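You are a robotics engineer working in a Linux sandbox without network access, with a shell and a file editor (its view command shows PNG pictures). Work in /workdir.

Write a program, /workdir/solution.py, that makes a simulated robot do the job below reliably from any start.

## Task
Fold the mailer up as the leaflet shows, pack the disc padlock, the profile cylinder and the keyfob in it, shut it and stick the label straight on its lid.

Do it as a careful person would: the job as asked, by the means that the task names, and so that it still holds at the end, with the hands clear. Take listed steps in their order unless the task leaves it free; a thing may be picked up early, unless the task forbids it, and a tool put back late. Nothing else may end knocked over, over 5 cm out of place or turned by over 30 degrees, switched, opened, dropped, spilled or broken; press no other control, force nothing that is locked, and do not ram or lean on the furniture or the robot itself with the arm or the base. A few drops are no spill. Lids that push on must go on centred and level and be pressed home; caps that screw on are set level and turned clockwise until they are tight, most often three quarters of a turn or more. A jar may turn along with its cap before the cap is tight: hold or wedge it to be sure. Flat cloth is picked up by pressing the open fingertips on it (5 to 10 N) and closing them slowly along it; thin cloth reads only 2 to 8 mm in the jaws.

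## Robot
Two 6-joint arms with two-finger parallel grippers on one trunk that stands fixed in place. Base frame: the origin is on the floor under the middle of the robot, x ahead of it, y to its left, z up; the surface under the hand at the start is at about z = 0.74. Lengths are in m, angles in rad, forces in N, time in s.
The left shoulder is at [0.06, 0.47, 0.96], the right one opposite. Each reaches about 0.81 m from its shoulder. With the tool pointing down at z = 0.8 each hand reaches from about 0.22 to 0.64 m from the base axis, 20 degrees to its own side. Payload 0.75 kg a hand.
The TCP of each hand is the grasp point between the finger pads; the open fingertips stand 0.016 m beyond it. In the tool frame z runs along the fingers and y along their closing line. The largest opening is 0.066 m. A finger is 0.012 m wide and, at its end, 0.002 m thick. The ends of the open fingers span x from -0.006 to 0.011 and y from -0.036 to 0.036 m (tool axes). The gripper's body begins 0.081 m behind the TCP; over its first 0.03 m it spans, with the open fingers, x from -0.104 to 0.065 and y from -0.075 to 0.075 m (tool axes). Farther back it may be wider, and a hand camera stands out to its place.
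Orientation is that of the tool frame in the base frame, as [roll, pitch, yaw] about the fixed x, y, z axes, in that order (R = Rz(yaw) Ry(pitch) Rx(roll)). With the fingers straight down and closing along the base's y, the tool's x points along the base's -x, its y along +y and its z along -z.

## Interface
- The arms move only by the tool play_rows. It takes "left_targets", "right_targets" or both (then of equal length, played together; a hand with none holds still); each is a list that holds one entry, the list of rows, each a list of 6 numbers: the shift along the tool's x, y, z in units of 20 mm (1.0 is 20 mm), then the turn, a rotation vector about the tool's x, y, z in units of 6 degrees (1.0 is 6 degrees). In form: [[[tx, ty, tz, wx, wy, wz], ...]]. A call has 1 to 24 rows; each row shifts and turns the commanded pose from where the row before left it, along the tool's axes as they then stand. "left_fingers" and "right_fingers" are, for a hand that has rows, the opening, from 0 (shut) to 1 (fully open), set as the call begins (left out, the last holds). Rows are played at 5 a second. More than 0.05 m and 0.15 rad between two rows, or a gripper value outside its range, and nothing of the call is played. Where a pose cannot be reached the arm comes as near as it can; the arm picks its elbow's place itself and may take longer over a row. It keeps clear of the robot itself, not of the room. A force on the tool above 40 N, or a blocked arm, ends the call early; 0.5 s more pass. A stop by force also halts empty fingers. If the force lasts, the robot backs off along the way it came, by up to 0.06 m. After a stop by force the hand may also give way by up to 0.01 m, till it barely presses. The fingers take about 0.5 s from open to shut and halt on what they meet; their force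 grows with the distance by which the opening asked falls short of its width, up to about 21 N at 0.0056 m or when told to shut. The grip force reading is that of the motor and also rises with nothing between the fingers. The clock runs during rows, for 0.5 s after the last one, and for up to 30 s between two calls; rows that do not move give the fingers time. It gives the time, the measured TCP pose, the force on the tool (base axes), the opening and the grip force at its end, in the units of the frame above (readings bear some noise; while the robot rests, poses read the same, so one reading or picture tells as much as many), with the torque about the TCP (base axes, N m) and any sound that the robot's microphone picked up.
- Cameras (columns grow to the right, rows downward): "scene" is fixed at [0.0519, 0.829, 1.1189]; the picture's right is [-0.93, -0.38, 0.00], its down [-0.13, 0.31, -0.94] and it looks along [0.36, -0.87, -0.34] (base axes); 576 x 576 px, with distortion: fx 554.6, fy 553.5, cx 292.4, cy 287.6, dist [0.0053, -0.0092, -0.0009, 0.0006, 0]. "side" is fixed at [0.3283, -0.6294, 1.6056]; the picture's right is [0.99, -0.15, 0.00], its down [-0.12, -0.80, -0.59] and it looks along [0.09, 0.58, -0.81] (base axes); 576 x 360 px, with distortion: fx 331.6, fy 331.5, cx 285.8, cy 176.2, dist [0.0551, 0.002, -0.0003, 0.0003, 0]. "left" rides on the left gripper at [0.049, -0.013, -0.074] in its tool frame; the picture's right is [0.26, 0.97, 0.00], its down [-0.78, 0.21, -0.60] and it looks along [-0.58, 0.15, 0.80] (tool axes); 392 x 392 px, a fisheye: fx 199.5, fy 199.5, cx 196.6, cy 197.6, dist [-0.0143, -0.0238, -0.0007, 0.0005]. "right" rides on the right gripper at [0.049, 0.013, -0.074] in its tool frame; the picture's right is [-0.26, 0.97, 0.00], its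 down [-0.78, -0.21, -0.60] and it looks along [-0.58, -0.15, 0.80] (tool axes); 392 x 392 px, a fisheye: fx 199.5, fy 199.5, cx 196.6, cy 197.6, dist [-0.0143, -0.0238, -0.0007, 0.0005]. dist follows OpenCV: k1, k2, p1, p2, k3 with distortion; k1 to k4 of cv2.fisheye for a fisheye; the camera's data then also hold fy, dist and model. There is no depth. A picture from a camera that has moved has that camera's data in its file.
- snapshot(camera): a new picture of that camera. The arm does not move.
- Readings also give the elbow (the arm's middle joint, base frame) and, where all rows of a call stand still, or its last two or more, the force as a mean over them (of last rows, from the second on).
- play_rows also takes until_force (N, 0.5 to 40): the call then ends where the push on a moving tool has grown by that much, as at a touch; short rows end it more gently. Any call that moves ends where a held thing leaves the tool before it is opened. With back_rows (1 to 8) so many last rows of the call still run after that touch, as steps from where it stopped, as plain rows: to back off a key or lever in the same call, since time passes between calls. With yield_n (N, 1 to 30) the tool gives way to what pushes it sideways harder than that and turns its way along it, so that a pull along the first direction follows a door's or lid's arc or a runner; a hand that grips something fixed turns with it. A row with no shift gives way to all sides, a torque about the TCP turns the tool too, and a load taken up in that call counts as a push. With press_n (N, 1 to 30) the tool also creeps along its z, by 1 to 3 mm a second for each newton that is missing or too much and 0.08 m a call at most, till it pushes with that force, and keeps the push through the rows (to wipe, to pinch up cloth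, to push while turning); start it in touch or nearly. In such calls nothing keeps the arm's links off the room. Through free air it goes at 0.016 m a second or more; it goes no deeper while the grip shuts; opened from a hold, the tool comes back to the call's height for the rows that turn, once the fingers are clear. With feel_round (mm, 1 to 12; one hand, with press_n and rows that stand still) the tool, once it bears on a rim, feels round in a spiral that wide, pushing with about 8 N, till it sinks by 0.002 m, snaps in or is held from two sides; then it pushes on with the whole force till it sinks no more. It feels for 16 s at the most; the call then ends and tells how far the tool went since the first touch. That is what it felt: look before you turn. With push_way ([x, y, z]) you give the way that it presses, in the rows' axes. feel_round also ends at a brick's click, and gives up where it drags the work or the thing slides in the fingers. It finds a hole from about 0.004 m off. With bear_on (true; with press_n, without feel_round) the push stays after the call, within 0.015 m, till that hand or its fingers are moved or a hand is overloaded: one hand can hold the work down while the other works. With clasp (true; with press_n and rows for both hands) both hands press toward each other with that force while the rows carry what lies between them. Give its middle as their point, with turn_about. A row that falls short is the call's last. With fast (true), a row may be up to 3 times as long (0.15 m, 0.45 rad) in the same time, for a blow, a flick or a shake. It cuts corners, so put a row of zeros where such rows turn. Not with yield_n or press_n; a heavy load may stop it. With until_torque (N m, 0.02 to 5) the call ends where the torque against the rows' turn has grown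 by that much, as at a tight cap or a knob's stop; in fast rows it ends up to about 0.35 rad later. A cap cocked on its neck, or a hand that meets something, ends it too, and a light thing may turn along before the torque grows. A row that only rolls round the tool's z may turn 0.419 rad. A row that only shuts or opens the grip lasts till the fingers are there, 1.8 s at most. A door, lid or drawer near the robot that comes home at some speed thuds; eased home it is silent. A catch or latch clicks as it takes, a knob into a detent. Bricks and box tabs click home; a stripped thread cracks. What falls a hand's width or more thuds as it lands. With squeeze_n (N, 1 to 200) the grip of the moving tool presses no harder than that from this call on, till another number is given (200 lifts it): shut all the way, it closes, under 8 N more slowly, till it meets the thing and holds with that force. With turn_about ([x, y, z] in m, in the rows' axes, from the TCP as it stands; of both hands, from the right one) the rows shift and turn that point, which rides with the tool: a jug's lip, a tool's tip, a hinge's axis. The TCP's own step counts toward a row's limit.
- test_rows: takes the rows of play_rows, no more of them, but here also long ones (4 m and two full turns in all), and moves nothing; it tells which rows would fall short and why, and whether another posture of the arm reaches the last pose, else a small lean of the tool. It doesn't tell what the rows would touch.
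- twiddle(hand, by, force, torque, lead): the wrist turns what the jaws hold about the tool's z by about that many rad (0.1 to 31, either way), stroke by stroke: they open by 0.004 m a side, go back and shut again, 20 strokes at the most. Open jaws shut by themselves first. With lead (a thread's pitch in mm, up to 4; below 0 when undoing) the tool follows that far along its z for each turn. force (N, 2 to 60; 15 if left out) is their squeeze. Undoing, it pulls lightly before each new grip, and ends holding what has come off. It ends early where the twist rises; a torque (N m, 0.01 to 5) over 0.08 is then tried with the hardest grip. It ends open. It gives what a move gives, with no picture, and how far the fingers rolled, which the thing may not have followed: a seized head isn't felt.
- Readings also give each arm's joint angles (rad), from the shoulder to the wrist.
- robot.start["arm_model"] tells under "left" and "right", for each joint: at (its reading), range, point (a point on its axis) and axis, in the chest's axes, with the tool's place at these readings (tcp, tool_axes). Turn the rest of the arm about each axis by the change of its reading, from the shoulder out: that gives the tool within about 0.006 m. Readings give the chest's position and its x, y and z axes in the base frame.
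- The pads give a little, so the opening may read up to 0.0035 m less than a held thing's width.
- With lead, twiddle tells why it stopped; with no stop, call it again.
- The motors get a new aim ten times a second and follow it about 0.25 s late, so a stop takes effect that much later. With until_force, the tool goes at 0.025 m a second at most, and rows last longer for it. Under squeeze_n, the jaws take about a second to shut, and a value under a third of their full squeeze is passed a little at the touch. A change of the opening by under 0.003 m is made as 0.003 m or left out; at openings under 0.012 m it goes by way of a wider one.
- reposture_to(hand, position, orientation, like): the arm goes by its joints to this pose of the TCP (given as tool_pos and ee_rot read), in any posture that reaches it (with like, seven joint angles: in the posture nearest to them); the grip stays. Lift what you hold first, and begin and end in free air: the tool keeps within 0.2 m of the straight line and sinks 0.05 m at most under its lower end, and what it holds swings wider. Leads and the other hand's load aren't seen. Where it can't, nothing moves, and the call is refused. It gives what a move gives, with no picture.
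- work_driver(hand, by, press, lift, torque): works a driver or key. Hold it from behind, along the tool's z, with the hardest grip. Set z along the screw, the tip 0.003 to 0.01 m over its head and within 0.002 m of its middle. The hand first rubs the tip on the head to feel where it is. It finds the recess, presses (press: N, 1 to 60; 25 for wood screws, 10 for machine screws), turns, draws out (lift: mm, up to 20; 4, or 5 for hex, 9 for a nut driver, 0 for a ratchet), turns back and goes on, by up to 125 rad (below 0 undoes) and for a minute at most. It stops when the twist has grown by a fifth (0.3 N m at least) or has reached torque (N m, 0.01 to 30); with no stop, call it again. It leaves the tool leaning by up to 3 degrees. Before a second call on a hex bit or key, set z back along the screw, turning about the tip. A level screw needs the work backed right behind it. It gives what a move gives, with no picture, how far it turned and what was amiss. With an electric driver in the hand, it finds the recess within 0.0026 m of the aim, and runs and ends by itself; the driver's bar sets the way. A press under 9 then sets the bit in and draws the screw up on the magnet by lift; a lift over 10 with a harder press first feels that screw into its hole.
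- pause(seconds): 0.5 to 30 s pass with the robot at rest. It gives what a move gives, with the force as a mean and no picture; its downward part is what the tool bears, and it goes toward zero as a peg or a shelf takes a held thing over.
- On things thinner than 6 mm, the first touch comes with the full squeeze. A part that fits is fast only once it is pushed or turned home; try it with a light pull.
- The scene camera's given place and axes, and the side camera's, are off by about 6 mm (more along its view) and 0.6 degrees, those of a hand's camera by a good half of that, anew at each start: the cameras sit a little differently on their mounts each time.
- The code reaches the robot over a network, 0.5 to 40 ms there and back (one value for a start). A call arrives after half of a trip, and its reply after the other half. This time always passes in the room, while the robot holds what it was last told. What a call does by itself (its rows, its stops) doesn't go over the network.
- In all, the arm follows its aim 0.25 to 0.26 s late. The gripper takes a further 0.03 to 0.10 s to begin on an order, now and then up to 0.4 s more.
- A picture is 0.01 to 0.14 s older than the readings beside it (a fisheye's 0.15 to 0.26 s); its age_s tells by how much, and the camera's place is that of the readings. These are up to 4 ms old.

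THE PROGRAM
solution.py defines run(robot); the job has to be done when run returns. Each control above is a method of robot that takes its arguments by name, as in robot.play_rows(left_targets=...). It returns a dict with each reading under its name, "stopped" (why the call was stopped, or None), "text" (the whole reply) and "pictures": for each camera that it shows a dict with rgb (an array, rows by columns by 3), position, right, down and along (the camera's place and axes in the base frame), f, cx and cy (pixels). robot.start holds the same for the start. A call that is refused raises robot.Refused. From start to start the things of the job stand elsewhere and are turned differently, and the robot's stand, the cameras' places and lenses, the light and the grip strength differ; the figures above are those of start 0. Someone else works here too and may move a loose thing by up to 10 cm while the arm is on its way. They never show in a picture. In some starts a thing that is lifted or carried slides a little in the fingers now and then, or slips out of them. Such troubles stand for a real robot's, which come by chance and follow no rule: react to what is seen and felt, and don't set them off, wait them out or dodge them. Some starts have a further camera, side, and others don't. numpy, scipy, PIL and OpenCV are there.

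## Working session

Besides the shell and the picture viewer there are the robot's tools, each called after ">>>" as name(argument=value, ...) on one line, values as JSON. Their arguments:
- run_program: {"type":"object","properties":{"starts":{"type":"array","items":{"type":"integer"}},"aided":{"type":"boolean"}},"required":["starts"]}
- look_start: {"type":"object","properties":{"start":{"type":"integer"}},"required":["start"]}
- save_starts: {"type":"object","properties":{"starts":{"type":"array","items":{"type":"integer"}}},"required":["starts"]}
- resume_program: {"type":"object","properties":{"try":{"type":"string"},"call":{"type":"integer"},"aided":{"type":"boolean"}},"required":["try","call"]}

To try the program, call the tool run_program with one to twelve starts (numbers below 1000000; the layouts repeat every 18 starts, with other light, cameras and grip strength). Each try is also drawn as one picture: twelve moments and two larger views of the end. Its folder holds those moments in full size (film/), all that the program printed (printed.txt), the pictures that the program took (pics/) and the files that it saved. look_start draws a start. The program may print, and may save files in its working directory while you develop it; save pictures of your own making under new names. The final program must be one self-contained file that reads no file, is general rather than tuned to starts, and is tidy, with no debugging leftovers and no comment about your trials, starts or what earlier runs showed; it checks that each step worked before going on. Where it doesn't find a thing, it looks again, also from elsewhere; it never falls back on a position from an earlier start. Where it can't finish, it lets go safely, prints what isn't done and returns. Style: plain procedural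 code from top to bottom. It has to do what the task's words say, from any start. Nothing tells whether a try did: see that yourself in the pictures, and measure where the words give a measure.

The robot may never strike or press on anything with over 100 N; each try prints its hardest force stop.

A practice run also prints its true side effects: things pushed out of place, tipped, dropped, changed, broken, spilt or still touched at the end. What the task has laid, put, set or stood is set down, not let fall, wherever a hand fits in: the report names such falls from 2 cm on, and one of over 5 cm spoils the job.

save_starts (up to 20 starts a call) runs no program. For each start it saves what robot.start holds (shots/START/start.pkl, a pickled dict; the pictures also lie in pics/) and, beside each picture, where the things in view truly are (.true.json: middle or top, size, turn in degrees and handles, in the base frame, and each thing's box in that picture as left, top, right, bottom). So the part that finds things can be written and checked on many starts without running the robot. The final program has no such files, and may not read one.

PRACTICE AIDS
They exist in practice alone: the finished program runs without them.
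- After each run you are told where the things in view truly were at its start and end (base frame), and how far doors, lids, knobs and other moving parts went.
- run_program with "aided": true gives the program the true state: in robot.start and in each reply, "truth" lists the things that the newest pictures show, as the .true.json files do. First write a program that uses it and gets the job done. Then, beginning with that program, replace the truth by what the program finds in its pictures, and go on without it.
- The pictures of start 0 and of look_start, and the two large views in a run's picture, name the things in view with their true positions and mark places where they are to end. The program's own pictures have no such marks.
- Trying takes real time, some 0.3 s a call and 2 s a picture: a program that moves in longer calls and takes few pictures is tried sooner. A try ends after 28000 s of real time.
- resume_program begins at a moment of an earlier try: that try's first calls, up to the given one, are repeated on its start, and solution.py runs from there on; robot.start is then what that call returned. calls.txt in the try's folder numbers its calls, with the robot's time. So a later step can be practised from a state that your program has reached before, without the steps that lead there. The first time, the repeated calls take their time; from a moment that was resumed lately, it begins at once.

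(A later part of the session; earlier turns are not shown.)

```bash
cd /workdir/src; cat c_arm.py d_see.py
```

```text
# ---------------------------------------------------------------- the arms
# The joints are soft, so each command is set ahead of the aim by what friction, weight and a wanted push take up.

USED = [0, 1, 3, 4, 5, 6]
RUB = np.array([2.4, 3.0, 3.0, 2.3, 3.8, 3.0]) / 1000
RUB_PER_LOAD = np.array([0, 1.25, 1.1, 2.5, 0, 0]) / 1000
SAG = np.array([0, 2.05, 2.0, 9.2, 4.5, 5.0]) / 1000
STIFFNESS = np.array([43, 265, 227, 78, 37, 10.4])
DOWN = np.diag([-1.0, 1.0, -1.0])
TIP = np.array([4, 0, 16]) * MM
OPENING = 0.066
NO_FORCE = np.zeros(3)


def learn_arm(model):
    shoulder_height = UP * S['now']['chest position'][2]
    return {'at': np.array(model['at'])[USED], 'range': np.array(model['range'])[USED],
            'point': np.array(model['point'])[USED] + shoulder_height, 'axis': unit(np.array(model['axis'])[USED]),
            'tool': pose(model['tcp'] + shoulder_height, nearest_rotation(np.array(model['tool_axes']).T))}


def forward(hand, q):
    """Tool pose, its Jacobian and the joints' places."""
    arm, T, points, axes = S['arm'][hand], np.eye(4), [], []
    for point, axis, change in zip(arm['point'], arm['axis'], q - arm['at']):
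        points.append(apply(T, point))
        axes.append(T[:3, :3] @ axis)
        R = turn(axis * change)
        T = T @ pose(point - R @ point, R)
    T, points, axes = T @ arm['tool'], np.array(points), np.array(axes)
    return T, np.r_[np.cross(axes, T[:3, 3] - points).T, axes.T], points


def inverse(hand, T, q):
    """Joint angles near q for the pose T, and by how much they miss it."""
    limits = S['arm'][hand]['range']
    for _ in range(40):
        A, J, _ = forward(hand, q)
        miss = gap(A, T)
        if np.abs(miss).max() < 2e-5:
            break
        step = np.linalg.solve(J.T @ J + 1e-5 * np.eye(6), J.T @ miss)
        q = np.clip(q + step * min(1, 0.4 / np.abs(step).max()), limits[:, 0], limits[:, 1])
    return q, np.linalg.norm(miss[:3]) + 0.1 * np.linalg.norm(miss[3:])


def weight_torques(hand, q):
    T, J, points = forward(hand, q)
    torques = np.zeros(6)
    for centre, count, weight in ((points[2], 2, 7.85), (points[4], 4, 6.87), (apply(T, [-0.01, 0, -0.1]), 6, 8.83)):
        torques[:count] += weight * np.cross(J[3:, :count].T, centre - points[:count]) @ UP * -1
    return torques


def reading(hand):
    return pose(S['now'][hand + '_tool_pos'], Rotation.from_euler('xyz', S['now'][hand + '_ee_rot']).as_matrix())


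def read_joints(hand):
    return inverse(hand, reading(hand), np.array(S['now'][hand + '_joint angles'])[USED])[0]


def width(hand):
    return S['now'][hand + '_gripper_width']


def true_pose(hand, q):
    return nudge(forward(hand, q + S['x'][OFFSETS[hand]])[0], S['x'][FOOT[hand]])


def true_joints(hand, T, q):
    offsets = S['x'][OFFSETS[hand]]
    q, miss = inverse(hand, nudge(T, -S['x'][FOOT[hand]]), q + offsets)
    return q - offsets, miss


def where(hand):
    return true_pose(hand, read_joints(hand))


def aim(hand):
    return true_pose(hand, S['q'][hand])


def take_over(hand, commanded):
    """Go on from where the hand stands, with its command at this pose."""
    q = S['q'][hand] = read_joints(hand)
    torques = weight_torques(hand, q)
    lead = inverse(hand, commanded, q)[0] + SAG * torques - q
    S['commanded'][hand], S['force'][hand] = commanded, NO_FORCE
    S['way'][hand] = np.clip(lead / (RUB + RUB_PER_LOAD * abs(torques)), -1, 1)


def repose(hand, q):
    """Go to a posture by the joints; False where the robot stopped short."""
    T = forward(hand, q)[0]
    trace('repose', hand, q) #dbg
    S['now'] = S['robot'].reposture_to(hand=hand, position=T[:3, 3].tolist(), like=np.insert(q, 2, 0).tolist(),
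                                       orientation=Rotation.from_matrix(T[:3, :3]).as_euler('xyz').tolist())
    trace('played') #dbg
    take_over(hand, reading(hand) if S['now']['stopped'] else T)
    return not S['now']['stopped']


def posture(hand, T, bend=1):
    """Joint angles for a pose, with the wrist bent down (1) or up (-1)."""
    found = []
    for twist in (-2, 0, 2):
        for roll in (-2, 0, 2):
            q, miss = true_joints(hand, T, np.array([0.6, 0.5, 1.7, twist, 0.8 * bend, roll]))
            found.append((round(miss, 3), q[4] * bend < 0, tuple(q)))
    return np.array(min(found)[2])


def column(hand, q):
    """Postures that lead from this one up, till the hand is clear of the standing lid; drawn in where the arm is too short."""
    T, _, points = forward(hand, q)
    rise, postures, inward = max(0, 1.29 - points[4][2]), [q], unit((points[1] - points[4]) * [1, 1, 0])
    for height in np.linspace(0, rise, int(rise / 0.13) + 2)[1:]:
        for distance in np.arange(0, 0.2, 0.02):
            q, miss = inverse(hand, nudge(T, UP * height + inward * distance), postures[-1])
            if miss < 0.001 and q[2] > 0.5:
                postures.append(q)
                break
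    return postures


def withdraw(hand):
    for q in column(hand, S['q'][hand])[1:]:
        repose(hand, q)


def travel(hand, T, bend=1):
    """Go to a pose in free air by the joints; longer ways lead up, across and down."""
    postures = column(hand, posture(hand, T, bend))
    if abs(postures[0] - S['q'][hand]).max() < 0.3 and repose(hand, postures[0]):
        return
    for _ in range(2):
        withdraw(hand)
        if all(repose(hand, q) for q in postures[::-1]):
            return
    raise RuntimeError('the way of the %s arm is blocked' % hand)


def stand_by(hand):
    travel(hand, pose([0.36, SIDE[hand] * 0.3, 1.0], DOWN))


def subdivide(paths, step, turn_step):
    """Cut the hands' paths of (pose, force) into equally many steps."""
    count = max(len(path) for path in paths.values())
    paths = {hand: path + path[-1:] * (count - len(path)) for hand, path in paths.items()}
    fine = {hand: [] for hand in paths}
    for k in range(1, count):
        pairs = {hand: (*path[k - 1], *path[k]) for hand, path in paths.items()}
        changes = [np.r_[gap(A, B), g - f].reshape(3, 3) for A, f, B, g in pairs.values()]
        n = max(1, int(np.ceil((np.linalg.norm(changes, axis=2) / [step, turn_step, 2.5]).max())))
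        for hand, (A, f, B, g) in pairs.items():
            fine[hand] += [(blend(A, B, t), f + t * (g - f)) for t in np.arange(1, n + 1) / n]
    return fine


def row(A, B):
    D = inv(A) @ B
    return np.r_[D[:3, 3] / 0.02, np.degrees(rotvec(D[:3, :3])) / 6].tolist()


def command_for(hand, T, force):
    """The next command on the hand's way, for it to be at T and push with that force at its fingertips."""
    q, miss = true_joints(hand, T, S['q'][hand])
    trace('reach', hand, T, q, miss) #dbg
    torques, J = weight_torques(hand, q), forward(hand, q + S['x'][OFFSETS[hand]])[1]
    S['way'][hand] = np.clip(S['way'][hand] + (q - S['q'][hand]) / 0.001, -1, 1)
    S['q'][hand], S['force'][hand] = q, force
    push = J.T @ np.r_[force, np.cross(T[:3, :3] @ TIP, force)] / STIFFNESS
    return forward(hand, q + S['way'][hand] * (RUB + RUB_PER_LOAD * abs(torques)) - SAG * torques + push)[0]


def go(paths, fingers={}, step=0.03, rest=0, **options):
    """Move the hands along their paths of true poses, or of (pose, force); False where the robot stopped short."""
    paths = {hand: [(aim(hand), S['force'][hand])] + [point if isinstance(point, tuple) else (point, NO_FORCE)
                                                      for point in (path if isinstance(path, list) else [path])]
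             for hand, path in paths.items()}
    commands = {hand: [(T, NO_FORCE) for T in [S['commanded'][hand]] + [command_for(hand, *point) for point in path]]
                for hand, path in subdivide(paths, step, 0.11).items()}
    commands = {hand: [S['commanded'][hand]] + [T for T, _ in path + path[-1:] * rest]
                for hand, path in subdivide(commands, 0.049, 0.148).items()}
    for first in range(0, len(next(iter(commands.values()))) - 1, 24):
        arguments = dict(options)
        for hand, path in commands.items():
            part = path[first:first + 25]
            arguments[hand + '_targets'] = [[row(A, B) for A, B in zip(part, part[1:])]]
            S['commanded'][hand] = part[-1]
            if hand in fingers:
                arguments[hand + '_fingers'] = float(np.clip(fingers[hand] / OPENING, 0, 1))
        S['now'] = S['robot'].play_rows(**arguments)
        S['clicks'] += S['now']['text'].count('click')
        trace('played') #dbg
        if S['now']['stopped'] or 'out of reach' in S['now']['text']:
            for hand in HANDS:
                take_over(hand, reading(hand))
            return False
    return True


def facing(hand, heading=0, back=0, out=0):
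    """Fingers down, the camera looking to the lid (heading 0) or across the mailer (90), the wrist leant back and out."""
    s = SIDE[hand]
    return box()[:3, :3] @ rot('x', -s * out) @ rot('y', -back) @ rot('z', -s * heading) @ DOWN


def spot(hand, x, y, z):
    """A point in mm in the mailer's frame, y counted towards that hand's side."""
    return apply(box(), np.array([x, SIDE[hand] * y, z]) * MM)


def placed(R, target, point=TIP):
    return pose(target - R @ point, R)


# ---------------------------------------------------------------- the hand cameras

def block(*layers):
    """Corners of a convex part from layers (z, x from, x to, y from, y to) in mm."""
    return np.array([(x, y, z) for z, x0, x1, y0, y1 in layers for x in (x0, x1) for y in (y0, y1)]) * MM


FINGER = [block((16, -1.5, 9.5, 0, 1), (-36, -20, 20, 5, 23)),
          block((-36, -20, 20, 5, 23), (-44, -24, 27.5, 6, 27), (-56, -28, 28.5, 7, 27), (-70, -24, 22, 7, 27))]
FINGER_EDGES = [((9.1, 0.37, 16), (15.6, 14.13, -16), -1, 16), ((6.6, 0, 16), (1.55, 0, 16), 1, 4),
                ((-2.6, 0.4, 11.5), (-21.25, 5.57, -40), 1, 16)]
PALM = [block((-66, -25, 35, -72, 72), (-95, -35, 38, -72, 72)), block((-88, -98, -62, -22, 22), (-130, -106, -66, -22, 22)),
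        block((-110, -70, 0, -15, 15), (-130, -70, 0, -15, 15)), block((-68, 38, 60, -27, 27), (-92, 35, 65, -27, 27)),
        block((-95, -24, 24, -24, 24), (-230, -24, 24, -24, 24))]


def finger_parts(opening):
    return [(part + [0, opening / 2, 0]) * [1, s, 1] for part in FINGER for s in (1, -1)]


def camera_pose(picture):
    return pose(picture['position'], nearest_rotation(np.stack([picture[k] for k in ('right', 'down', 'along')], 1)))


def pixels(picture, camera, points):
    Q = apply(inv(camera), points)
    radius, k = np.hypot(Q[..., 0], Q[..., 1]) + 1e-12, picture['dist']
    t = np.minimum(np.arctan2(radius, Q[..., 2]), 1.5)
    scale = t * (1 + k[0] * t ** 2 + k[1] * t ** 4 + k[2] * t ** 6 + k[3] * t ** 8) / radius
    return Q[..., :2] * scale[..., None] * [picture['f'], picture['fy']] + [picture['cx'], picture['cy']]


def sample(image, uv):
    flat = uv.reshape(1, -1, 2).astype(np.float32)
    parts = [cv2.remap(image, flat[:, i:i + 30000], None, cv2.INTER_LINEAR)[0] for i in range(0, flat.shape[1], 30000)]
    return np.concatenate(parts).reshape(uv.shape[:-1] + image.shape[2:])


def picture_of(hand):
    picture = dict(S['robot'].snapshot(camera=hand)['pictures'][hand])
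    picture.update(hand=hand, q=read_joints(hand), opening=width(hand),
                   other=(read_joints(OTHER[hand]), width(OTHER[hand])))
    S['mount'].setdefault(hand, inv(reading(hand)) @ camera_pose(picture))
    trace('picture', picture) #dbg
    return picture


def camera_of(picture):
    return true_pose(picture['hand'], picture['q']) @ S['mount'][picture['hand']]


def clear_view(picture):
    """Mask of the pixels that neither hand hides."""
    hand, mask = picture['hand'], np.zeros(picture['rgb'].shape[:2], np.uint8)
    cv2.circle(mask, (int(picture['cx']), int(picture['cy'])), 205, 1, -1)
    mask[352:] = 0
    other = inv(true_pose(hand, picture['q'])) @ true_pose(OTHER[hand], picture['other'][0])
    parts = finger_parts(picture['opening']) + [apply(other, part) for part in finger_parts(picture['other'][1]) + PALM]
    t = np.linspace(0, 1, 5)[:, None, None, None]
    for part in parts:
        uv = pixels(picture, S['mount'][hand], (part[:, None] * t + part[None] * (1 - t)).reshape(-1, 3))
        if (np.linalg.norm(uv - [picture['cx'], picture['cy']], axis=1) < 215).any():
            cv2.fillConvexPoly(mask, cv2.convexHull(uv.astype(np.int32)), 0)
    return cv2.erode(mask, np.ones((7, 7), np.uint8), borderValue=0)


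def warmth_and_shade(picture):
    """Two images, each relative to the light nearby: red over blue, which is high on card, and brightness."""
    image = cv2.GaussianBlur(picture['rgb'].astype(np.float32), (0, 0), 0.7)
    light = cv2.GaussianBlur(image.mean(2), (0, 0), 12) + 20
    return 150 * (image[..., 0] - 0.85 * image[..., 2]) / light, 150 * image.mean(2) / light


def find_edges(image, mask, uv, normals, reach, either_way=False):
    """How far along its normal each point has the image's best fall, and how strong that is."""
    steps = np.arange(-reach - 1.5, reach + 1.6, 0.5)
    line = uv[:, None] + steps[:, None] * normals[:, None]
    values = sample(image, line)
    fall, steps = (values[:, :-4] - values[:, 4:]) * sample(mask, line)[:, 2:-2], steps[2:-2]
    fall = abs(fall) if either_way else fall
    k = (fall * np.exp(-0.5 * (steps / reach) ** 2))[:, 1:-1].argmax(1) + 1
    before, best, after = (fall[np.arange(len(k)), k + i] for i in (-1, 0, 1))
    offsets = steps[k] + np.clip(0.25 * (after - before) / np.maximum(2 * best - before - after, 1e-3), -0.5, 0.5)
    return offsets, np.where(abs(offsets) < reach, best, 0)


def across(picture, camera, points, tangents):
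    """Pixels of points on edges, the edges' normals there, and how a point's motion moves it along that normal."""
    uv = pixels(picture, camera, points)
    slopes = np.stack([pixels(picture, camera, points + step * 1e-5) - uv for step in np.eye(3)], -1) / 1e-5
    along = np.einsum('nij,nj->ni', slopes, tangents)
    normals = unit(np.c_[along[:, 1], -along[:, 0]])
    return uv, normals, np.einsum('ni,nij->nj', normals, slopes)


def robust_step(J, offsets, prior, away, noise):
    """Least squares step that shrugs off stray edges; 'away' is how far the estimate already lies from the prior's mean."""
    step = np.zeros(J.shape[1])
    for scale in (4, 2, 1, 1):
        weights = 1 / (1 + ((offsets - J @ step) / (noise * scale)) ** 2) / (2 * noise) ** 2
        normal = (J.T * weights) @ J
        covariance = np.linalg.solve(np.eye(len(step)) + prior @ normal, prior)
        step = covariance @ (J.T @ (weights * (offsets + J @ away))) - away
    return step, covariance


def fit_mount(hand, pictures):
    """Find how the camera sits on the hand from the outline of its own fingers against the card."""
    given, shift = S['mount'][hand], np.zeros(6)
    for reach in (20, 12, 8, 5, 3, 2):
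        camera, rows, offsets = nudge(given, shift), [], []
        for picture in pictures:
            image = cv2.GaussianBlur(-picture['rgb'][..., 0].astype(np.float32), (0, 0), 0.7)
            for s in (1, -1):
                for a, b, sign, count in FINGER_EDGES:
                    a, b = ((np.array(p) * MM + [0, picture['opening'] / 2, 0]) * [1, s, 1] for p in (a, b))
                    points = np.linspace(a, b, count + 1)[1:]
                    uv, normals, slopes = across(picture, camera, points, np.tile(-s * sign * (b - a), (count, 1)))
                    found, strength = find_edges(image, np.ones(image.shape, np.uint8), uv, normals, reach)
                    rows.append(-np.c_[slopes, np.cross(points - camera[:3, 3], slopes)][strength > 35])
                    offsets.append(found[strength > 35])
        prior = np.diag([0.004] * 3 + [0.004] * 3) ** 2
        shift += robust_step(np.concatenate(rows), np.concatenate(offsets), prior, shift, max(0.25, reach / 8))[0]
    S['mount'][hand] = nudge(given, shift)


def make_rim():
    """Points along the panels' outlines and the slots: panel, place, outward normal, and whether it is a slot."""
    rim = []
    for i, name in enumerate(NAMES):
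        outline = PANELS[name][3]
        for a, b in zip(outline, np.roll(outline, -1, 0)):
            count, along = max(1, int(np.linalg.norm(b - a) / 0.004)), unit(b - a)
            rim += [np.r_[i, a + (b - a) * (k + 0.5) / count, along[1], -along[0], 0] for k in range(count)]
    for slot in SLOTS:
        for s in (1, -1):
            rim += [np.r_[0, slot + [x * MM, s * 0.0024], 0, -s, 1] for x in (-9, -4.5, 0, 4.5, 9)]
            rim += [np.r_[0, slot + [s * 0.0128, 0], -s, 0, 1]] * 2
    return np.array(rim)


RIM = make_rim()
WIDE = (25, 13, 8, 5, 3, 2)


def card_along(frames, eye, points, own):
    """How far from the eye, as a share of the way to each point, the first panel other than the point's own lies."""
    nearest = np.full(len(points), np.inf)
    for i, name in enumerate(NAMES):
        back = inv(frames[name])
        start, ends = apply(back, eye), apply(back, points)
        for face in (-CARD / 2, CARD / 2):
            share = (start[2] - face) / (start[2] - ends[:, 2] + 1e-12)
            hit = (share > 0) & (own != i) & inside(PANELS[name][3], start + share[:, None] * (ends - start))
            nearest[hit] = np.minimum(nearest[hit], share[hit])
    return nearest


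def visible_edges(eye):
    """The mailer's edges as seen from the eye: panel, point, direction (card on its one side), and whether card lies behind."""
    frames, own, slot = panel_frames(), RIM[:, 0].astype(int), RIM[:, 5] > 0
    T = np.array([frames[name] for name in NAMES])[own]
    points = T[:, :3, 3] + np.einsum('nij,nj->ni', T[:, :3, :2], RIM[:, 1:3])
    outward = np.einsum('nij,nj->ni', T[:, :3, :2], RIM[:, 3:5])
    near_face = T[:, :3, 2] * np.sign(((eye - points) * T[:, :3, 2]).sum(1))[:, None]
    far_edge = (((points - eye) * outward).sum(1) > 0) | slot
    tangents = np.cross(outward, near_face)
    points = points + near_face * np.where(far_edge, CARD / 2, -CARD / 2)[:, None]
    distance = np.linalg.norm(points - eye, axis=1)
    beside = unit(np.cross(eye - points, tangents))
    hidden = card_along(frames, eye, points, own) < 1 - 0.005 / distance
    behind = (np.minimum(*(card_along(frames, eye, points + beside * k, own) for k in (0.0012, 0.004))) - 1) * distance
    keep = ~hidden & (slot | (behind > 0.012))
    return own[keep], points[keep], tangents[keep], (np.isfinite(behind) & ~slot)[keep]


def fit_mailer(picture, reaches):
    """Correct the arm's, the mailer's and the folds' estimates by one picture; gives the share of the edges that fit."""
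    hand, count = picture['hand'], len(S['x'])
    (warmth, shade), mask = warmth_and_shade(picture), clear_view(picture)
    start, wobble = S['x'].copy(), np.zeros(6)
    prior = np.diag(np.r_[np.zeros(count), [0.0008] * 3, [0.003] * 3] ** 2)
    prior[:count, :count] = S['P']
    for reach in reaches:
        camera, frames = nudge(camera_of(picture), wobble), panel_frames()
        own, points, tangents, on_card = visible_edges(camera[:3, 3])
        uv, normals, slopes = across(picture, camera, points, tangents)
        offsets, strength = np.where(on_card, find_edges(shade, mask, uv, normals, reach, True), find_edges(warmth, mask, uv, normals, reach))
        seen = sample(mask, uv) > 0
        J = np.zeros((len(points), count + 6))
        J[:, count:] = -np.c_[slopes, np.cross(points - camera[:3, 3], slopes)]
        T, joint_motion, _ = forward(hand, picture['q'] + S['x'][OFFSETS[hand]])
        J[:, OFFSETS[hand]] = -np.c_[slopes, np.cross(points - T[:3, 3], slopes)] @ joint_motion
        J[:, FOOT[hand]] = -slopes
        J[:, PLACE] = np.c_[slopes[:, :2], np.cross(points - box()[:3, 3], slopes)[:, 2]]
        for i, name in enumerate(NAMES):
            while name != 'base':
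                parent, point, axis, _ = PANELS[name]
                arms = points[own == i] - apply(frames[name], point)
                J[own == i, FOLD[name]] = np.cross(arms, slopes[own == i]) @ frames[name][:3, :3] @ axis
                name = parent
        good = seen & (strength > np.where(on_card, 5, 9))
        step, covariance = robust_step(J[good], offsets[good], prior, np.r_[S['x'] - start, wobble], max(0.4, reach / 6))
        S['x'] += step[:count]
        wobble += step[count:]
    S['P'] = (covariance + covariance.T)[:count, :count] / 2
    fits = good & (abs(offsets - J @ step) < 1.2)
    trace('fit', picture, uv, seen, fits, on_card, mask, wobble) #dbg
    picture['fits'] = {name: fits[seen & (J[:, FOLD[name]] != 0)] for name in NAMES}
    return fits[seen & ~on_card].mean() if (seen & ~on_card).any() else 0.0


def square(half, step):
    ticks = np.arange(-round(half / step), round(half / step) + 1) * step
    return np.stack(np.meshgrid(ticks, ticks, indexing='ij'), -1)


def from_above(picture, points, z):
    """The picture's colours at these points of a level plane, and whether they are in sight."""
    uv = pixels(picture, camera_of(picture), np.dstack([points, np.full(points.shape[:2], z)]))
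    return sample(picture['rgb'].astype(np.float32), uv), sample(clear_view(picture), uv) > 0


def covered(picture, outlines):
    """Mask, at half the picture's size, of what these flat outlines cover."""
    camera, mask = camera_of(picture), np.zeros(np.array(picture['rgb'].shape[:2]) // 2, np.uint8)
    for outline in outlines:
        rim = np.linspace(outline, np.roll(outline, -1, 0), 8, endpoint=False, axis=1).reshape(-1, 3)
        cv2.fillPoly(mask, [np.int32((pixels(picture, camera, rim) - 0.5) * 8)], 1, shift=4)
    return mask


def silhouette(picture):
    return covered(picture, [PANELS[name][3] @ T[:3, :2].T + T[:3, 3] for name, T in panel_frames().items()])


def card_votes(picture):
    """For each pixel over the table: 1 where card is seen, -1 where something else is, 0 where it is out of sight."""
    logs = cv2.resize(np.log(picture['rgb'] + np.float32(10)), None, fx=0.5, fy=0.5, interpolation=cv2.INTER_AREA)
    warmth = logs[..., 0] - logs[..., 2]
    seen = covered(picture, [np.array([(0.05, -0.6, TABLE), (0.75, -0.6, TABLE), (0.75, 0.6, TABLE), (0.05, 0.6, TABLE)])])
    seen &= clear_view(picture)[::2, ::2]
    return np.where(warmth > np.percentile(warmth[seen > 0], 12) + 0.23, 1, -1) * seen


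def search_mailer(pictures, turns):
    """Move the mailer's estimate to where its silhouette matches best, setting out from each of these turns."""
    votes, start, found = [card_votes(picture) for picture in pictures], S['x'][PLACE].copy(), []

    def rated(place):
        S['x'][PLACE] = place
        return (sum((seen * silhouette(picture)).sum() for seen, picture in zip(votes, pictures)), *place)

    for degrees in turns:
        best = rated(start + [0, 0, np.radians(degrees)])
        for step in (0.032, 0.016, 0.008, 0.004):
            moves = np.r_[np.eye(3), -np.eye(3)] * [step, step, step * 5]
            while (better := max(rated(best[1:] + move) for move in moves))[0] > best[0]:
                best = better
        found.append(best)
    believe(PLACE, max(found)[1:], [0.02, 0.02, 0.08])


def still_picture(hand, T):
    go({hand: T}, {hand: OPENING}, rest=2)
    return picture_of(hand)


def fit_best(picture, reaches, least=0.5, name='base', choices=()):
    """Fit the mailer to the picture, trying these other folds where the panel isn't found; forget it where too little fits."""
    before, results = (S['x'], S['P']), []
    for changed in ({}, *choices):
        S['x'], S['P'] = (part.copy() for part in before)
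        for panel, degrees in changed.items():
            expect(panel, degrees, 10)
        share = fit_mailer(picture, WIDE if changed else reaches)
        fits = picture['fits'][name]
        trace('share', picture['hand'], share, changed, fits) #dbg
        results.append((share + (fits.sum() + 2) / (len(fits) + 5), share, picture['fits'], S['x'], S['P']))
        if not changed and share >= least and fits.sum() >= 0.55 * len(fits):
            break
    _, share, picture['fits'], *after = max(results, key=lambda result: result[0])
    S['x'], S['P'] = after if share >= least else before
    return share >= least


def look(hand, x=-25, y=200, z=110, name='base', choices=(), far=False):
    """Measure the mailer from beside it; where it isn't as it was left, search for it, and from higher up."""
    for index in FOLD.values():
        if S['P'][index, index] > 0:
            S['P'][index, index] += np.radians(3) ** 2
    may_have_slid(0.006)
    for attempt in range(3):
        T = placed(facing(hand, 90, -5, 0), spot(hand, x, y + 25 * attempt, z + 60 * attempt))
        travel(hand, T)
        picture = still_picture(hand, T)
        if attempt:
            search_mailer([picture], (-20, 0, 20))
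        if fit_best(picture, WIDE if far or attempt else WIDE[1:], 0.65 - 0.1 * attempt, name, choices):
            return picture
    raise RuntimeError('the mailer is not seen in the shape it should have')


def calibrate():
    """Find the flat blank, and by its outline how the cameras sit and how far the arms' readings are off."""
    for height, y in ((0.99, 0.17), (1.05, 0.22)):
        for hand in sorted(HANDS, key=lambda hand: SIDE[hand] * reading(hand)[1, 3]):
            repose(hand, posture(hand, pose([0.33, SIDE[hand] * y, height], DOWN)))
        S['x'][PLACE] = 0.3, 0, 0
        search_mailer([picture_of(hand) for hand in HANDS], range(-45, 46, 15))
        go({hand: pose([0.36, s * 0.3, 0.95], DOWN) for hand, s in SIDE.items()})
        if all([calibrate_arm(hand) for hand in HANDS]):
            return True
    return False


def calibrate_arm(hand):
    middle, s, pictures = box()[:3, 3], SIDE[hand], []
    middle[1] = s * max(s * middle[1], -0.07)
    for x, y, z, heading, out, opening in ((80, 50, 190, 0, 10, 66), (100, 100, 150, 90, 0, 66), (60, 130, 80, 90, 30, 33), (60, 160, 80, 0, 35, 66)):
        T = pose(middle + np.array([x, s * y, z]) * MM, box()[:3, :3].T @ facing(hand, heading, 0, out))
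        go({hand: T}, {hand: opening * MM}, rest=2)
        pictures.append(picture_of(hand))
    go({hand: [nudge(T, UP * 0.05), pose([0.38, s * 0.25, 0.92], DOWN)]})
    fit_mount(hand, pictures)
    return sum(fit_best(picture, WIDE[1:] if k > 1 else (30, *WIDE)) for k, picture in enumerate(pictures)) >= 3


def begin(robot):
    spread = np.r_[np.radians([1, 0.4, 0.4, 3, 2, 2.5]), 0.008, 0.004, 0.001]
    S.update(robot=robot, now=robot.start, q={}, commanded={}, way={}, force={}, mount={}, items={}, clicks=0,
             x=np.zeros(21 + len(NAMES)), P=np.diag(np.r_[spread, spread, np.zeros(3 + len(NAMES))] ** 2))
    S['arm'] = {hand: learn_arm(robot.start['arm_model'][hand]) for hand in HANDS}
    for hand in HANDS:
        take_over(hand, reading(hand))
```

```bash
cd /workdir/src; cat e_act.py g_items.py
```

```text
# ---------------------------------------------------------------- working the card

def leading(R, direction, opening=0.0):
    """The corner of the fingertips that is foremost in that direction."""
    x, y, _ = np.tanh(6 * R.T @ direction)
    return TIP + [x * 0.0055, y * (opening / 2 + 0.001), 0]


def crease(name, changed={}):
    """A point on the panel's crease and the crease's direction."""
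    frame = panel_frames(changed)[name]
    return apply(frame, PANELS[name][1]), frame[:3, :3] @ PANELS[name][2]


def on_panel(name, changed, x, y, lift=0.0):
    """Where the blank's point (x, y), lifted off the card's middle plane, is with the panel folded so far (mm)."""
    return apply(panel_frames(changed)[name], np.array([x, y, lift]) * MM)


def hold(hand, x, y, out, back=0, opening=0.05, heading=90):
    """Press the mailer to the table with the fingertips."""
    R = facing(hand, heading, back, out)
    T = placed(R, spot(hand, x, y, 3), leading(R, -UP) * [1, 0, 1])
    travel(hand, nudge(drawn_back(T, 0.07), UP * 0.04))
    go({hand: nudge(T, UP * 0.008)}, {hand: opening})
    go({hand: [T, (T, -UP * 15)]}, step=0.004)


def let_go(hand):
    T = aim(hand)
    go({hand: [T, nudge(T, UP * 0.004), nudge(drawn_back(T, 0.07), UP * 0.04)]})


def push_braced(hand, stages, **options):
    """Go through the stages (pose, force) while the holding hand pushes the other way, so that the mailer stays."""
    other = OTHER[hand]
    return go({hand: stages, other: [(aim(other), -UP * 15 - force * [0.7, 0.7, 0]) for _, force in stages]}, **options)


def flick(hand, name, x, y, R, shares, degrees, force=7):
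    """Raise a panel that lies flat by the friction of a fingertip against its edge; the creases share the turn."""
    point, axis = crease(name)
    edge = on_panel(name, dict.fromkeys(shares, 0), x, y, -1.5)
    outward = unit(edge - point - axis * ((edge - point) @ axis))
    tip = finger_towards(R, outward, OPENING)
    outside = placed(R, edge + outward * 0.006, tip)
    travel(hand, nudge(outside, UP * 0.09))
    go({hand: nudge(outside, UP * 0.006)}, {hand: OPENING})
    go({hand: [outside, (outside, -UP * 6)]}, step=0.004, rest=1)
    sunk = UP * gap(outside, where(hand))[2]
    T = placed(R, edge + sunk, tip)
    push_braced(hand, [(T, -UP * 6 - outward * 9), (T, -UP * 4 - outward * force)], rest=1)
    stages = []
    for a in np.r_[1, 3, 5, np.linspace(8, degrees, int(degrees / 6))]:
        radial = turn(axis * np.radians(a)) @ outward
        T = placed(R, on_panel(name, {n: share * a for n, share in shares.items()}, x, y, -1.5) + sunk, tip)
        stages.append((T, -radial * force + np.cross(axis, radial) * 1.5))
    push_braced(hand, stages + [(nudge(T, radial * 0.012 + UP * rise), NO_FORCE) for rise in (0, 0.02)])
    for n, share in shares.items():
        expect(n, share * degrees * 0.52 - 3, 8)


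def between(stages, step=8):
    """The stages' rows with others in between, so that no number changes by more than the step."""
    stages = np.array(stages, float)
    return np.concatenate([stages[:1]] + [np.linspace(a, b, int(abs(b - a).max() / step) + 2)[1:] for a, b in zip(stages, stages[1:])])


def finger_towards(R, direction, opening):
    """The tip of the finger that stands on that side."""
    return TIP + [0, np.sign(R[:, 1] @ direction) * opening / 2, 0]


def against(name, changed, x, y, depth, R, tip, slant):
    """The pose in which a finger bears on the panel's outer face: with its tip so far (mm) from the edge's point (x, y),
    or, where the finger's face leans over the panel, with that face on the edge."""
    frame = panel_frames(changed)[name]
    point, axis = crease(name, changed)
    edge = apply(frame, np.array([x, y, -1.5]) * MM)
    radial, face = (unit(v - axis * (v @ axis)) for v in (edge - point, R @ rot('x', slant * np.sign(tip[1])) @ -UP))
    return placed(R, edge - depth * MM * (face if face @ frame[:3, 2] > 0 else radial), tip)


def insist(hand, T, limit=0.012):
    """Make up for what the card's spring holds the hand back by."""
    lead = np.zeros(3)
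    for _ in range(2):
        lead += gap(where(hand), T)[:3]
        go({hand: nudge(T, unit(lead) * min(limit, np.linalg.norm(lead)))}, rest=1)


def wanting(hand):
    """The further push at the fingertips that would bring the hand to where it was sent."""
    T, J, _ = forward(hand, S['q'][hand] + S['x'][OFFSETS[hand]])
    J = J[:3] + np.cross(J[3:].T, T[:3, :3] @ TIP).T
    return np.linalg.solve((J / STIFFNESS) @ J.T + 3e-4 * np.eye(3), apply(aim(hand), TIP) - apply(where(hand), TIP))


def push_through(hand, path, limit=14):
    """Follow the path step by step against the card's spring, while the holding hand keeps the mailer in its place."""
    other, push, brace = OTHER[hand], NO_FORCE, NO_FORCE
    held, down = aim(other), S['force'][other] * UP
    for T in path:
        if not go({hand: (T, push), other: (held, down + (brace - 0.7 * push) * [1, 1, 0])}):
            return False
        push, brace = (unit(f) * min(limit, np.linalg.norm(f)) for f in (push + 0.7 * wanting(hand), brace + 0.7 * wanting(other) * [1, 1, 0]))
    return True


def astride(name, x, y, towards, changed, flip):
    """The pose with the panel between the fingertips at the blank's point (x, y), the wrist in that direction on the blank."""
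    frame = panel_frames(changed)[name]
    z, closing = -frame[:3, :3] @ np.r_[np.cos(np.radians(towards)), np.sin(np.radians(towards)), 0], flip * frame[:3, 2]
    return placed(np.c_[np.cross(closing, z), closing, z], apply(frame, np.array([x, y, 0]) * MM))


def drawn_back(T, distance):
    return T @ pose([0, 0, -distance])


def pinch(hand, T):
    """Shut the jaws at this pose; True where they hold card."""
    go({hand: T}, {hand: 0}, rest=4)
    return 0.0008 < width(hand) < 0.013


def scoop(hand, name, x, edge, T):
    """Slip the lower finger along the table under the edge of a flap that stands a little off it."""
    R = T[:3, :3]
    outside, under = (placed(R, spot(hand, x, y, 5), finger_towards(R, -UP, OPENING)) for y in (edge + 10, edge - 12))
    travel(hand, nudge(outside, UP * 0.07))
    go({hand: nudge(outside, UP * 0.01)}, {hand: OPENING})
    go({hand: [outside, under]}, step=0.008)


def steer(name, x, y, flip, creases, stages):
    """Poses that carry a pinched panel through stages of the wrist's direction on the blank and these creases' angles."""
    return [astride(name, x, y, towards, dict(zip(creases, degrees)), flip) for towards, *degrees in between(stages, 6)]


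def wait(seconds):
    S['now'] = S['robot'].pause(seconds=seconds)


def drag(place, at, out):
    """Slide the mailer over the table under both hands."""
    start, grips = S['x'][PLACE].copy(), {}
    for hand in HANDS:
        grips[hand] = placed(box()[:3, :3].T @ facing(hand, 90, 0, out), spot(hand, *at, 3))
        travel(hand, nudge(grips[hand], UP * 0.09))
    go({hand: nudge(T, UP * 0.004) for hand, T in grips.items()}, dict.fromkeys(HANDS, 0))
    go({hand: [T, (T, -UP * 10)] for hand, T in grips.items()}, step=0.004)
    before = [apply(inv(box()) @ where(hand), TIP) for hand in HANDS]
    paths = {hand: [] for hand in HANDS}
    for t in np.linspace(0, 1, 9)[1:]:
        last, S['x'][PLACE] = box(), start + t * (place - start)
        for hand, T in grips.items():
            step = apply(box() @ inv(last) @ T, TIP) - apply(T, TIP)
            grips[hand] = nudge(T, step)
            paths[hand].append((grips[hand], -UP * 10 + unit(step) * min(4, np.linalg.norm(step) / 0.001)))
    slack = {hand: unit(gap(path[0][0], path[-1][0])[:3]) * 0.006 for hand, path in paths.items()}
    go({hand: [(nudge(T, slack[hand]), force) for T, force in path] for hand, path in paths.items()}, step=0.012, rest=1)
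    after = [apply(where(hand), TIP) - slack[hand] for hand in HANDS]
    yaw = np.angle(complex(*(after[0] - after[1])[:2]) / complex(*(before[0] - before[1])[:2]))
    S['x'][PLACE] = np.r_[(np.mean(after, 0) - turn(yaw * UP) @ np.mean(before, 0))[:2], yaw]
    go({hand: [where(hand), nudge(where(hand), UP * 0.005), nudge(where(hand), UP * 0.09)] for hand in HANDS})
    may_have_slid(0.015)


def slide_to(place, at, out, seen_from):
    for _ in range(4):
        drag(place, at, out)
        look('left', seen_from, 190, 150, far=True)
        look('right', seen_from, 190, 110)
        if (abs(S['x'][PLACE] - place) < [0.01, 0.012, 0.06]).all():
            return True
    return False


# ---------------------------------------------------------------- the things to pack
# name: (width across the grip, height, radius of the window it is matched in)

ITEMS = {'disc padlock': (0.057, 0.018, 0.036), 'profile cylinder': (0.033, 0.017, 0.043), 'keyfob': (0.036, 0.016, 0.038)}


def drawing(name, u, v):
    """The thing's colours seen from above, at points given in mm along and across it."""
    table, steel, brass, dark, blue = (90, 93, 105), (175, 175, 175), (195, 150, 65), (60, 60, 70), (60, 105, 200)
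    patches = {
        'disc padlock': [(np.hypot(u, v) < 28.6, steel), ((u > 10) & (u < 29) & (abs(v) < 8), table), (np.hypot(u + 3, v) < 8, brass)],
        'profile cylinder': [((abs(u) < 35) & (abs(v) < 16), brass), ((abs(u) < 5) & (abs(v - 8) < 8), dark)],
        'keyfob': [(np.hypot(np.maximum(abs(u) - 19, 0), np.maximum(abs(v) - 7, 0)) < 11, blue),
                   (np.hypot(abs(u - 8) - 8, v) < 6, steel)]}
    image = np.full(u.shape + (3,), table, np.float32)
    for where_so, colour in patches[name]:
        image[where_so] = colour
    return image


def features(image):
    """Warmth of colour, and strength of edges whichever side is the brighter."""
    logs = cv2.GaussianBlur(np.log(image + 25), (0, 0), 0.8)
    slopes = np.sqrt(sum(np.gradient(logs, axis=axis) ** 2 for axis in (0, 1)).sum(2))
    return logs[..., 0] - logs[..., 2], cv2.GaussianBlur(np.tanh(slopes / 0.15), (0, 0), 0.7)


def match_item(name, picture, centre, half, step, yaws):
    """Where around that centre the thing fits best: score (1 at most), x, y and yaw."""
    _, height, radius = ITEMS[name]
    points, local = square(half + radius, step) + centre, square(radius, step)
    image, seen = from_above(picture, points, TABLE + height - 0.001)
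    if not seen.any():
        return (0, *centre, 0)
    image[~seen] = np.median(image[seen], 0)
    window = np.float32(np.linalg.norm(local, axis=2) < radius)
    window /= window.sum()
    found, best = features(image), (0, *centre, 0)
    spreads = [np.sqrt(abs(cv2.filter2D(f * f, -1, window) - cv2.filter2D(f, -1, window) ** 2) + 0.05 ** 2) for f in found]
    for yaw in yaws:
        u, v = np.moveaxis(local @ turn(yaw * UP)[:2, :2] / MM, -1, 0)
        scores = 0
        for f, spread, wanted in zip(found, spreads, features(drawing(name, u, v))):
            wanted = wanted - (wanted * window).sum()
            scores = scores + cv2.filter2D(f, -1, wanted * window / np.sqrt((wanted ** 2 * window).sum())) / spread / 2
        scores = scores * seen * (abs(points - centre).max(2) <= half)
        best = max(best, (scores.max(), *points[np.unravel_index(scores.argmax(), scores.shape)], yaw))
    return best


def find_item(name, picture, centre, half):
    _, x, y, yaw = match_item(name, picture, centre, half, 0.002, np.radians(np.arange(0, 360, 12)))
    return match_item(name, picture, np.array([x, y]), 0.005, 0.001, yaw + np.radians(np.arange(-10, 11, 2)))


def survey(names, heading=0):
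    """Look over the left of the table for these things; notes x, y and yaw of each, or None."""
    best = dict.fromkeys(names, (0.6,))
    for x, y in ((0.34, 0.34), (0.53, 0.26), (0.53, 0.46)):
        T = pose([x, y, 1.03], rot('y', -10 * (x > 0.5)) @ rot('z', heading) @ DOWN)
        travel('left', T)
        picture = still_picture('left', T)
        for name in names:
            best[name] = max(best[name], find_item(name, picture, np.array([0.48, 0.3]), 0.34))
    for name in names:
        S['items'][name] = best[name][1:] or None
    trace('survey', best) #dbg


def grasp_for(name):
    """The most upright grip across the thing that the left arm reaches, leant away from the fisheye and clear of the leaflet."""
    (x, y, yaw), choices = S['items'][name], []
    for heading in (0, 180) + (-35, 35, 145, 215) * (name == 'disc padlock'):
        for lean, tilt in ((8, 0), (16, 0), (8, 7), (8, -7), (16, 7), (16, -7), (8, 14), (8, -14), (16, 14), (16, -14), (24, 0)):
            R = rot('z', np.degrees(yaw) + heading) @ rot('x', tilt) @ rot('y', lean) @ DOWN
            T = placed(R, np.array([x, y, TABLE + 0.004 + ITEMS[name][0] / 2 * np.sin(np.radians(abs(tilt)))]))
            palm = apply(T, np.concatenate(PALM[:4]))
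            cost = lean + 2 * abs(tilt) + 0.1 * (heading % 180 > 0) + 400 * max(0, palm[:, 0].max() - 0.66) * (y < 0.3)
            choices.append((cost + 1000 * (palm[:, 0].min() < 0.19 and palm[:, 2].min() < 0.845), len(choices), T, lean))
    for _, _, T, lean in sorted(choices):
        q = posture('left', T)
        reached = [true_joints('left', P, q) for P in (T, drawn_back(T, 0.08))]
        if all(miss < 0.001 and q[2] > 0.45 and abs(q[4]) > 0.25 and abs(q[5]) < 2.9 for q, miss in reached):
            break
    return T, lean


def holds(name):
    return abs(width('left') - ITEMS[name][0]) < 0.008


def pick(name):
    """Look at the thing from close by, follow it if it has been moved, and lift it; gives the hand's lean, or None."""
    for _ in range(3):
        T, lean = grasp_for(name)
        travel('left', drawn_back(T, 0.08))
        picture, noted = still_picture('left', drawn_back(T, 0.065)), S['items'][name]
        score, *S['items'][name] = find_item(name, picture, np.array(noted[:2]), 0.12)
        trace('pick', name, score, noted, lean) #dbg
        if score < 0.58:
            return None
        seen, new_lean = grasp_for(name)
        if np.linalg.norm(gap(T, seen)[:3]) < 0.02 and np.linalg.norm(gap(T, seen)[3:]) < 0.5:
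            break
    else:
        return None
    go({'left': [drawn_back(seen, 0.05), drawn_back(seen, 0.025)]}, {'left': ITEMS[name][0] + 0.018})
    if go({'left': seen}, step=0.008):
        go({'left': seen}, {'left': 0}, rest=4)
    if holds(name) and go({'left': drawn_back(seen, 0.035)}, step=0.015) and holds(name):
        return new_lean
    go({'left': aim('left')}, {'left': OPENING}, rest=2)
    go({'left': drawn_back(seen, 0.08)})


def carry(name, stops):
    """Take the thing along straight lines, the hand turning as its joints allow; False where it has slipped out."""
    start, q, path = aim('left'), S['q']['left'], []
    for T in stops:
        end = posture('left', T)
        for t in np.linspace(0, 1, int(abs(end - q).max() / 0.3) + 2)[1:]:
            path.append(pose(blend(start, T, t)[:3, 3], true_pose('left', q + t * (end - q))[:3, :3]))
        start, q = T, end
    return go({'left': path}) and holds(name)


def set_down(name, T):
    """Lower the thing till it bears, open a little and draw back; False where it was lost before."""
    go({'left': [drawn_back(T, 0.012)]}, step=0.015)
    go({'left': (T, -UP * 4)}, step=0.004, rest=1)
    held = holds(name)
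    go({'left': aim('left')}, {'left': ITEMS[name][0] + 0.005}, rest=2)
    go({'left': [T, drawn_back(T, 0.025)]}, step=0.008)
    return held


def out_of_the_way(x, y):
    return y > max(0.31, 0.46 - 0.7 * max(0, x - 0.42))


def in_mailer(x, y):
    return (abs(apply(inv(box()), [x, y, TABLE])[:2]) < [0.05, 0.085]).all()


def park(name, lean):
    """Set the held thing down at the table's left, clear of the others."""
    others = np.array([place[:2] for other, place in S['items'].items() if place and other != name]).reshape(-1, 2)
    spots = [(x, y) for x in np.arange(0.32, 0.55, 0.02) for y in np.arange(0.4, 0.55, 0.02) if out_of_the_way(x, y - 0.045)]
    x, y = min(spots, key=lambda p: np.linalg.norm(p - aim('left')[:2, 3])
               + 20 * np.maximum(0, 0.11 - np.linalg.norm(others - p, axis=1)).sum())
    T = placed(rot('y', lean) @ DOWN, np.array([x, y, TABLE + 0.004]))
    done = carry(name, [drawn_back(T, 0.035)]) and set_down(name, T)
    go({'left': drawn_back(aim('left'), 0.06)})
    S['items'][name] = (x, y, 0.0)
    return done


def pack(name, lean):
    """Set the held thing into the mailer; beside a wall the hand tilts inward, so that its fingers keep off the wall's top."""
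    y, tilt = {'profile cylinder': (-57, -14), 'keyfob': (56, 14), 'disc padlock': (0, 0)}[name]
    R = box()[:3, :3] @ rot('x', tilt) @ rot('y', -lean) @ rot('z', 180) @ DOWN
    T = placed(R, spot('left', 4, y, 7 + ITEMS[name][0] / MM / 2 * np.sin(np.radians(abs(tilt)))))
    x, y, _ = apply(inv(box()), aim('left')[:3, 3]) / MM
    stops = [pose(spot('left', x, 330, 55), aim('left')[:3, :3])] * bool(x > 0 and y < 330)
    stops += [placed(rot('z', swing) @ R, spot('left', -10, y, z))
              for swing, y, z in ((50, 330, 40), (30, 240, 40), (15, 170, 92), (0, 100, 92))]
    if not carry(name, stops + [drawn_back(T, 0.088)]):
        return False
    set_down(name, T)
    go({'left': drawn_back(T, 0.1)})
    score, *S['items'][name] = find_item(name, still_picture('left', drawn_back(T, 0.11)), T[:2, 3], 0.04)
    trace('packed', name, score) #dbg
    return score > 0.5


def move_item(name, deliver, is_there):
    """Pick the thing up and deliver it; where it is missed or lost, look for it again."""
    stand_by('right')
    for heading in (0, 40, -40, 0, 40):
        if S['items'][name]:
            if is_there(*S['items'][name][:2]):
                return True
            lean = pick(name)
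            if lean is not None and deliver(name, lean) and is_there(*S['items'][name][:2]):
                return True
        survey([name], heading)
    return False


def clear_room():
    """Move the things to pack out of the space that folding needs."""
    survey(list(ITEMS))
    order = sorted(ITEMS, key=lambda name: -(S['items'][name] or (0, 0))[1])
    return all(move_item(name, park, out_of_the_way) for name in order)
```

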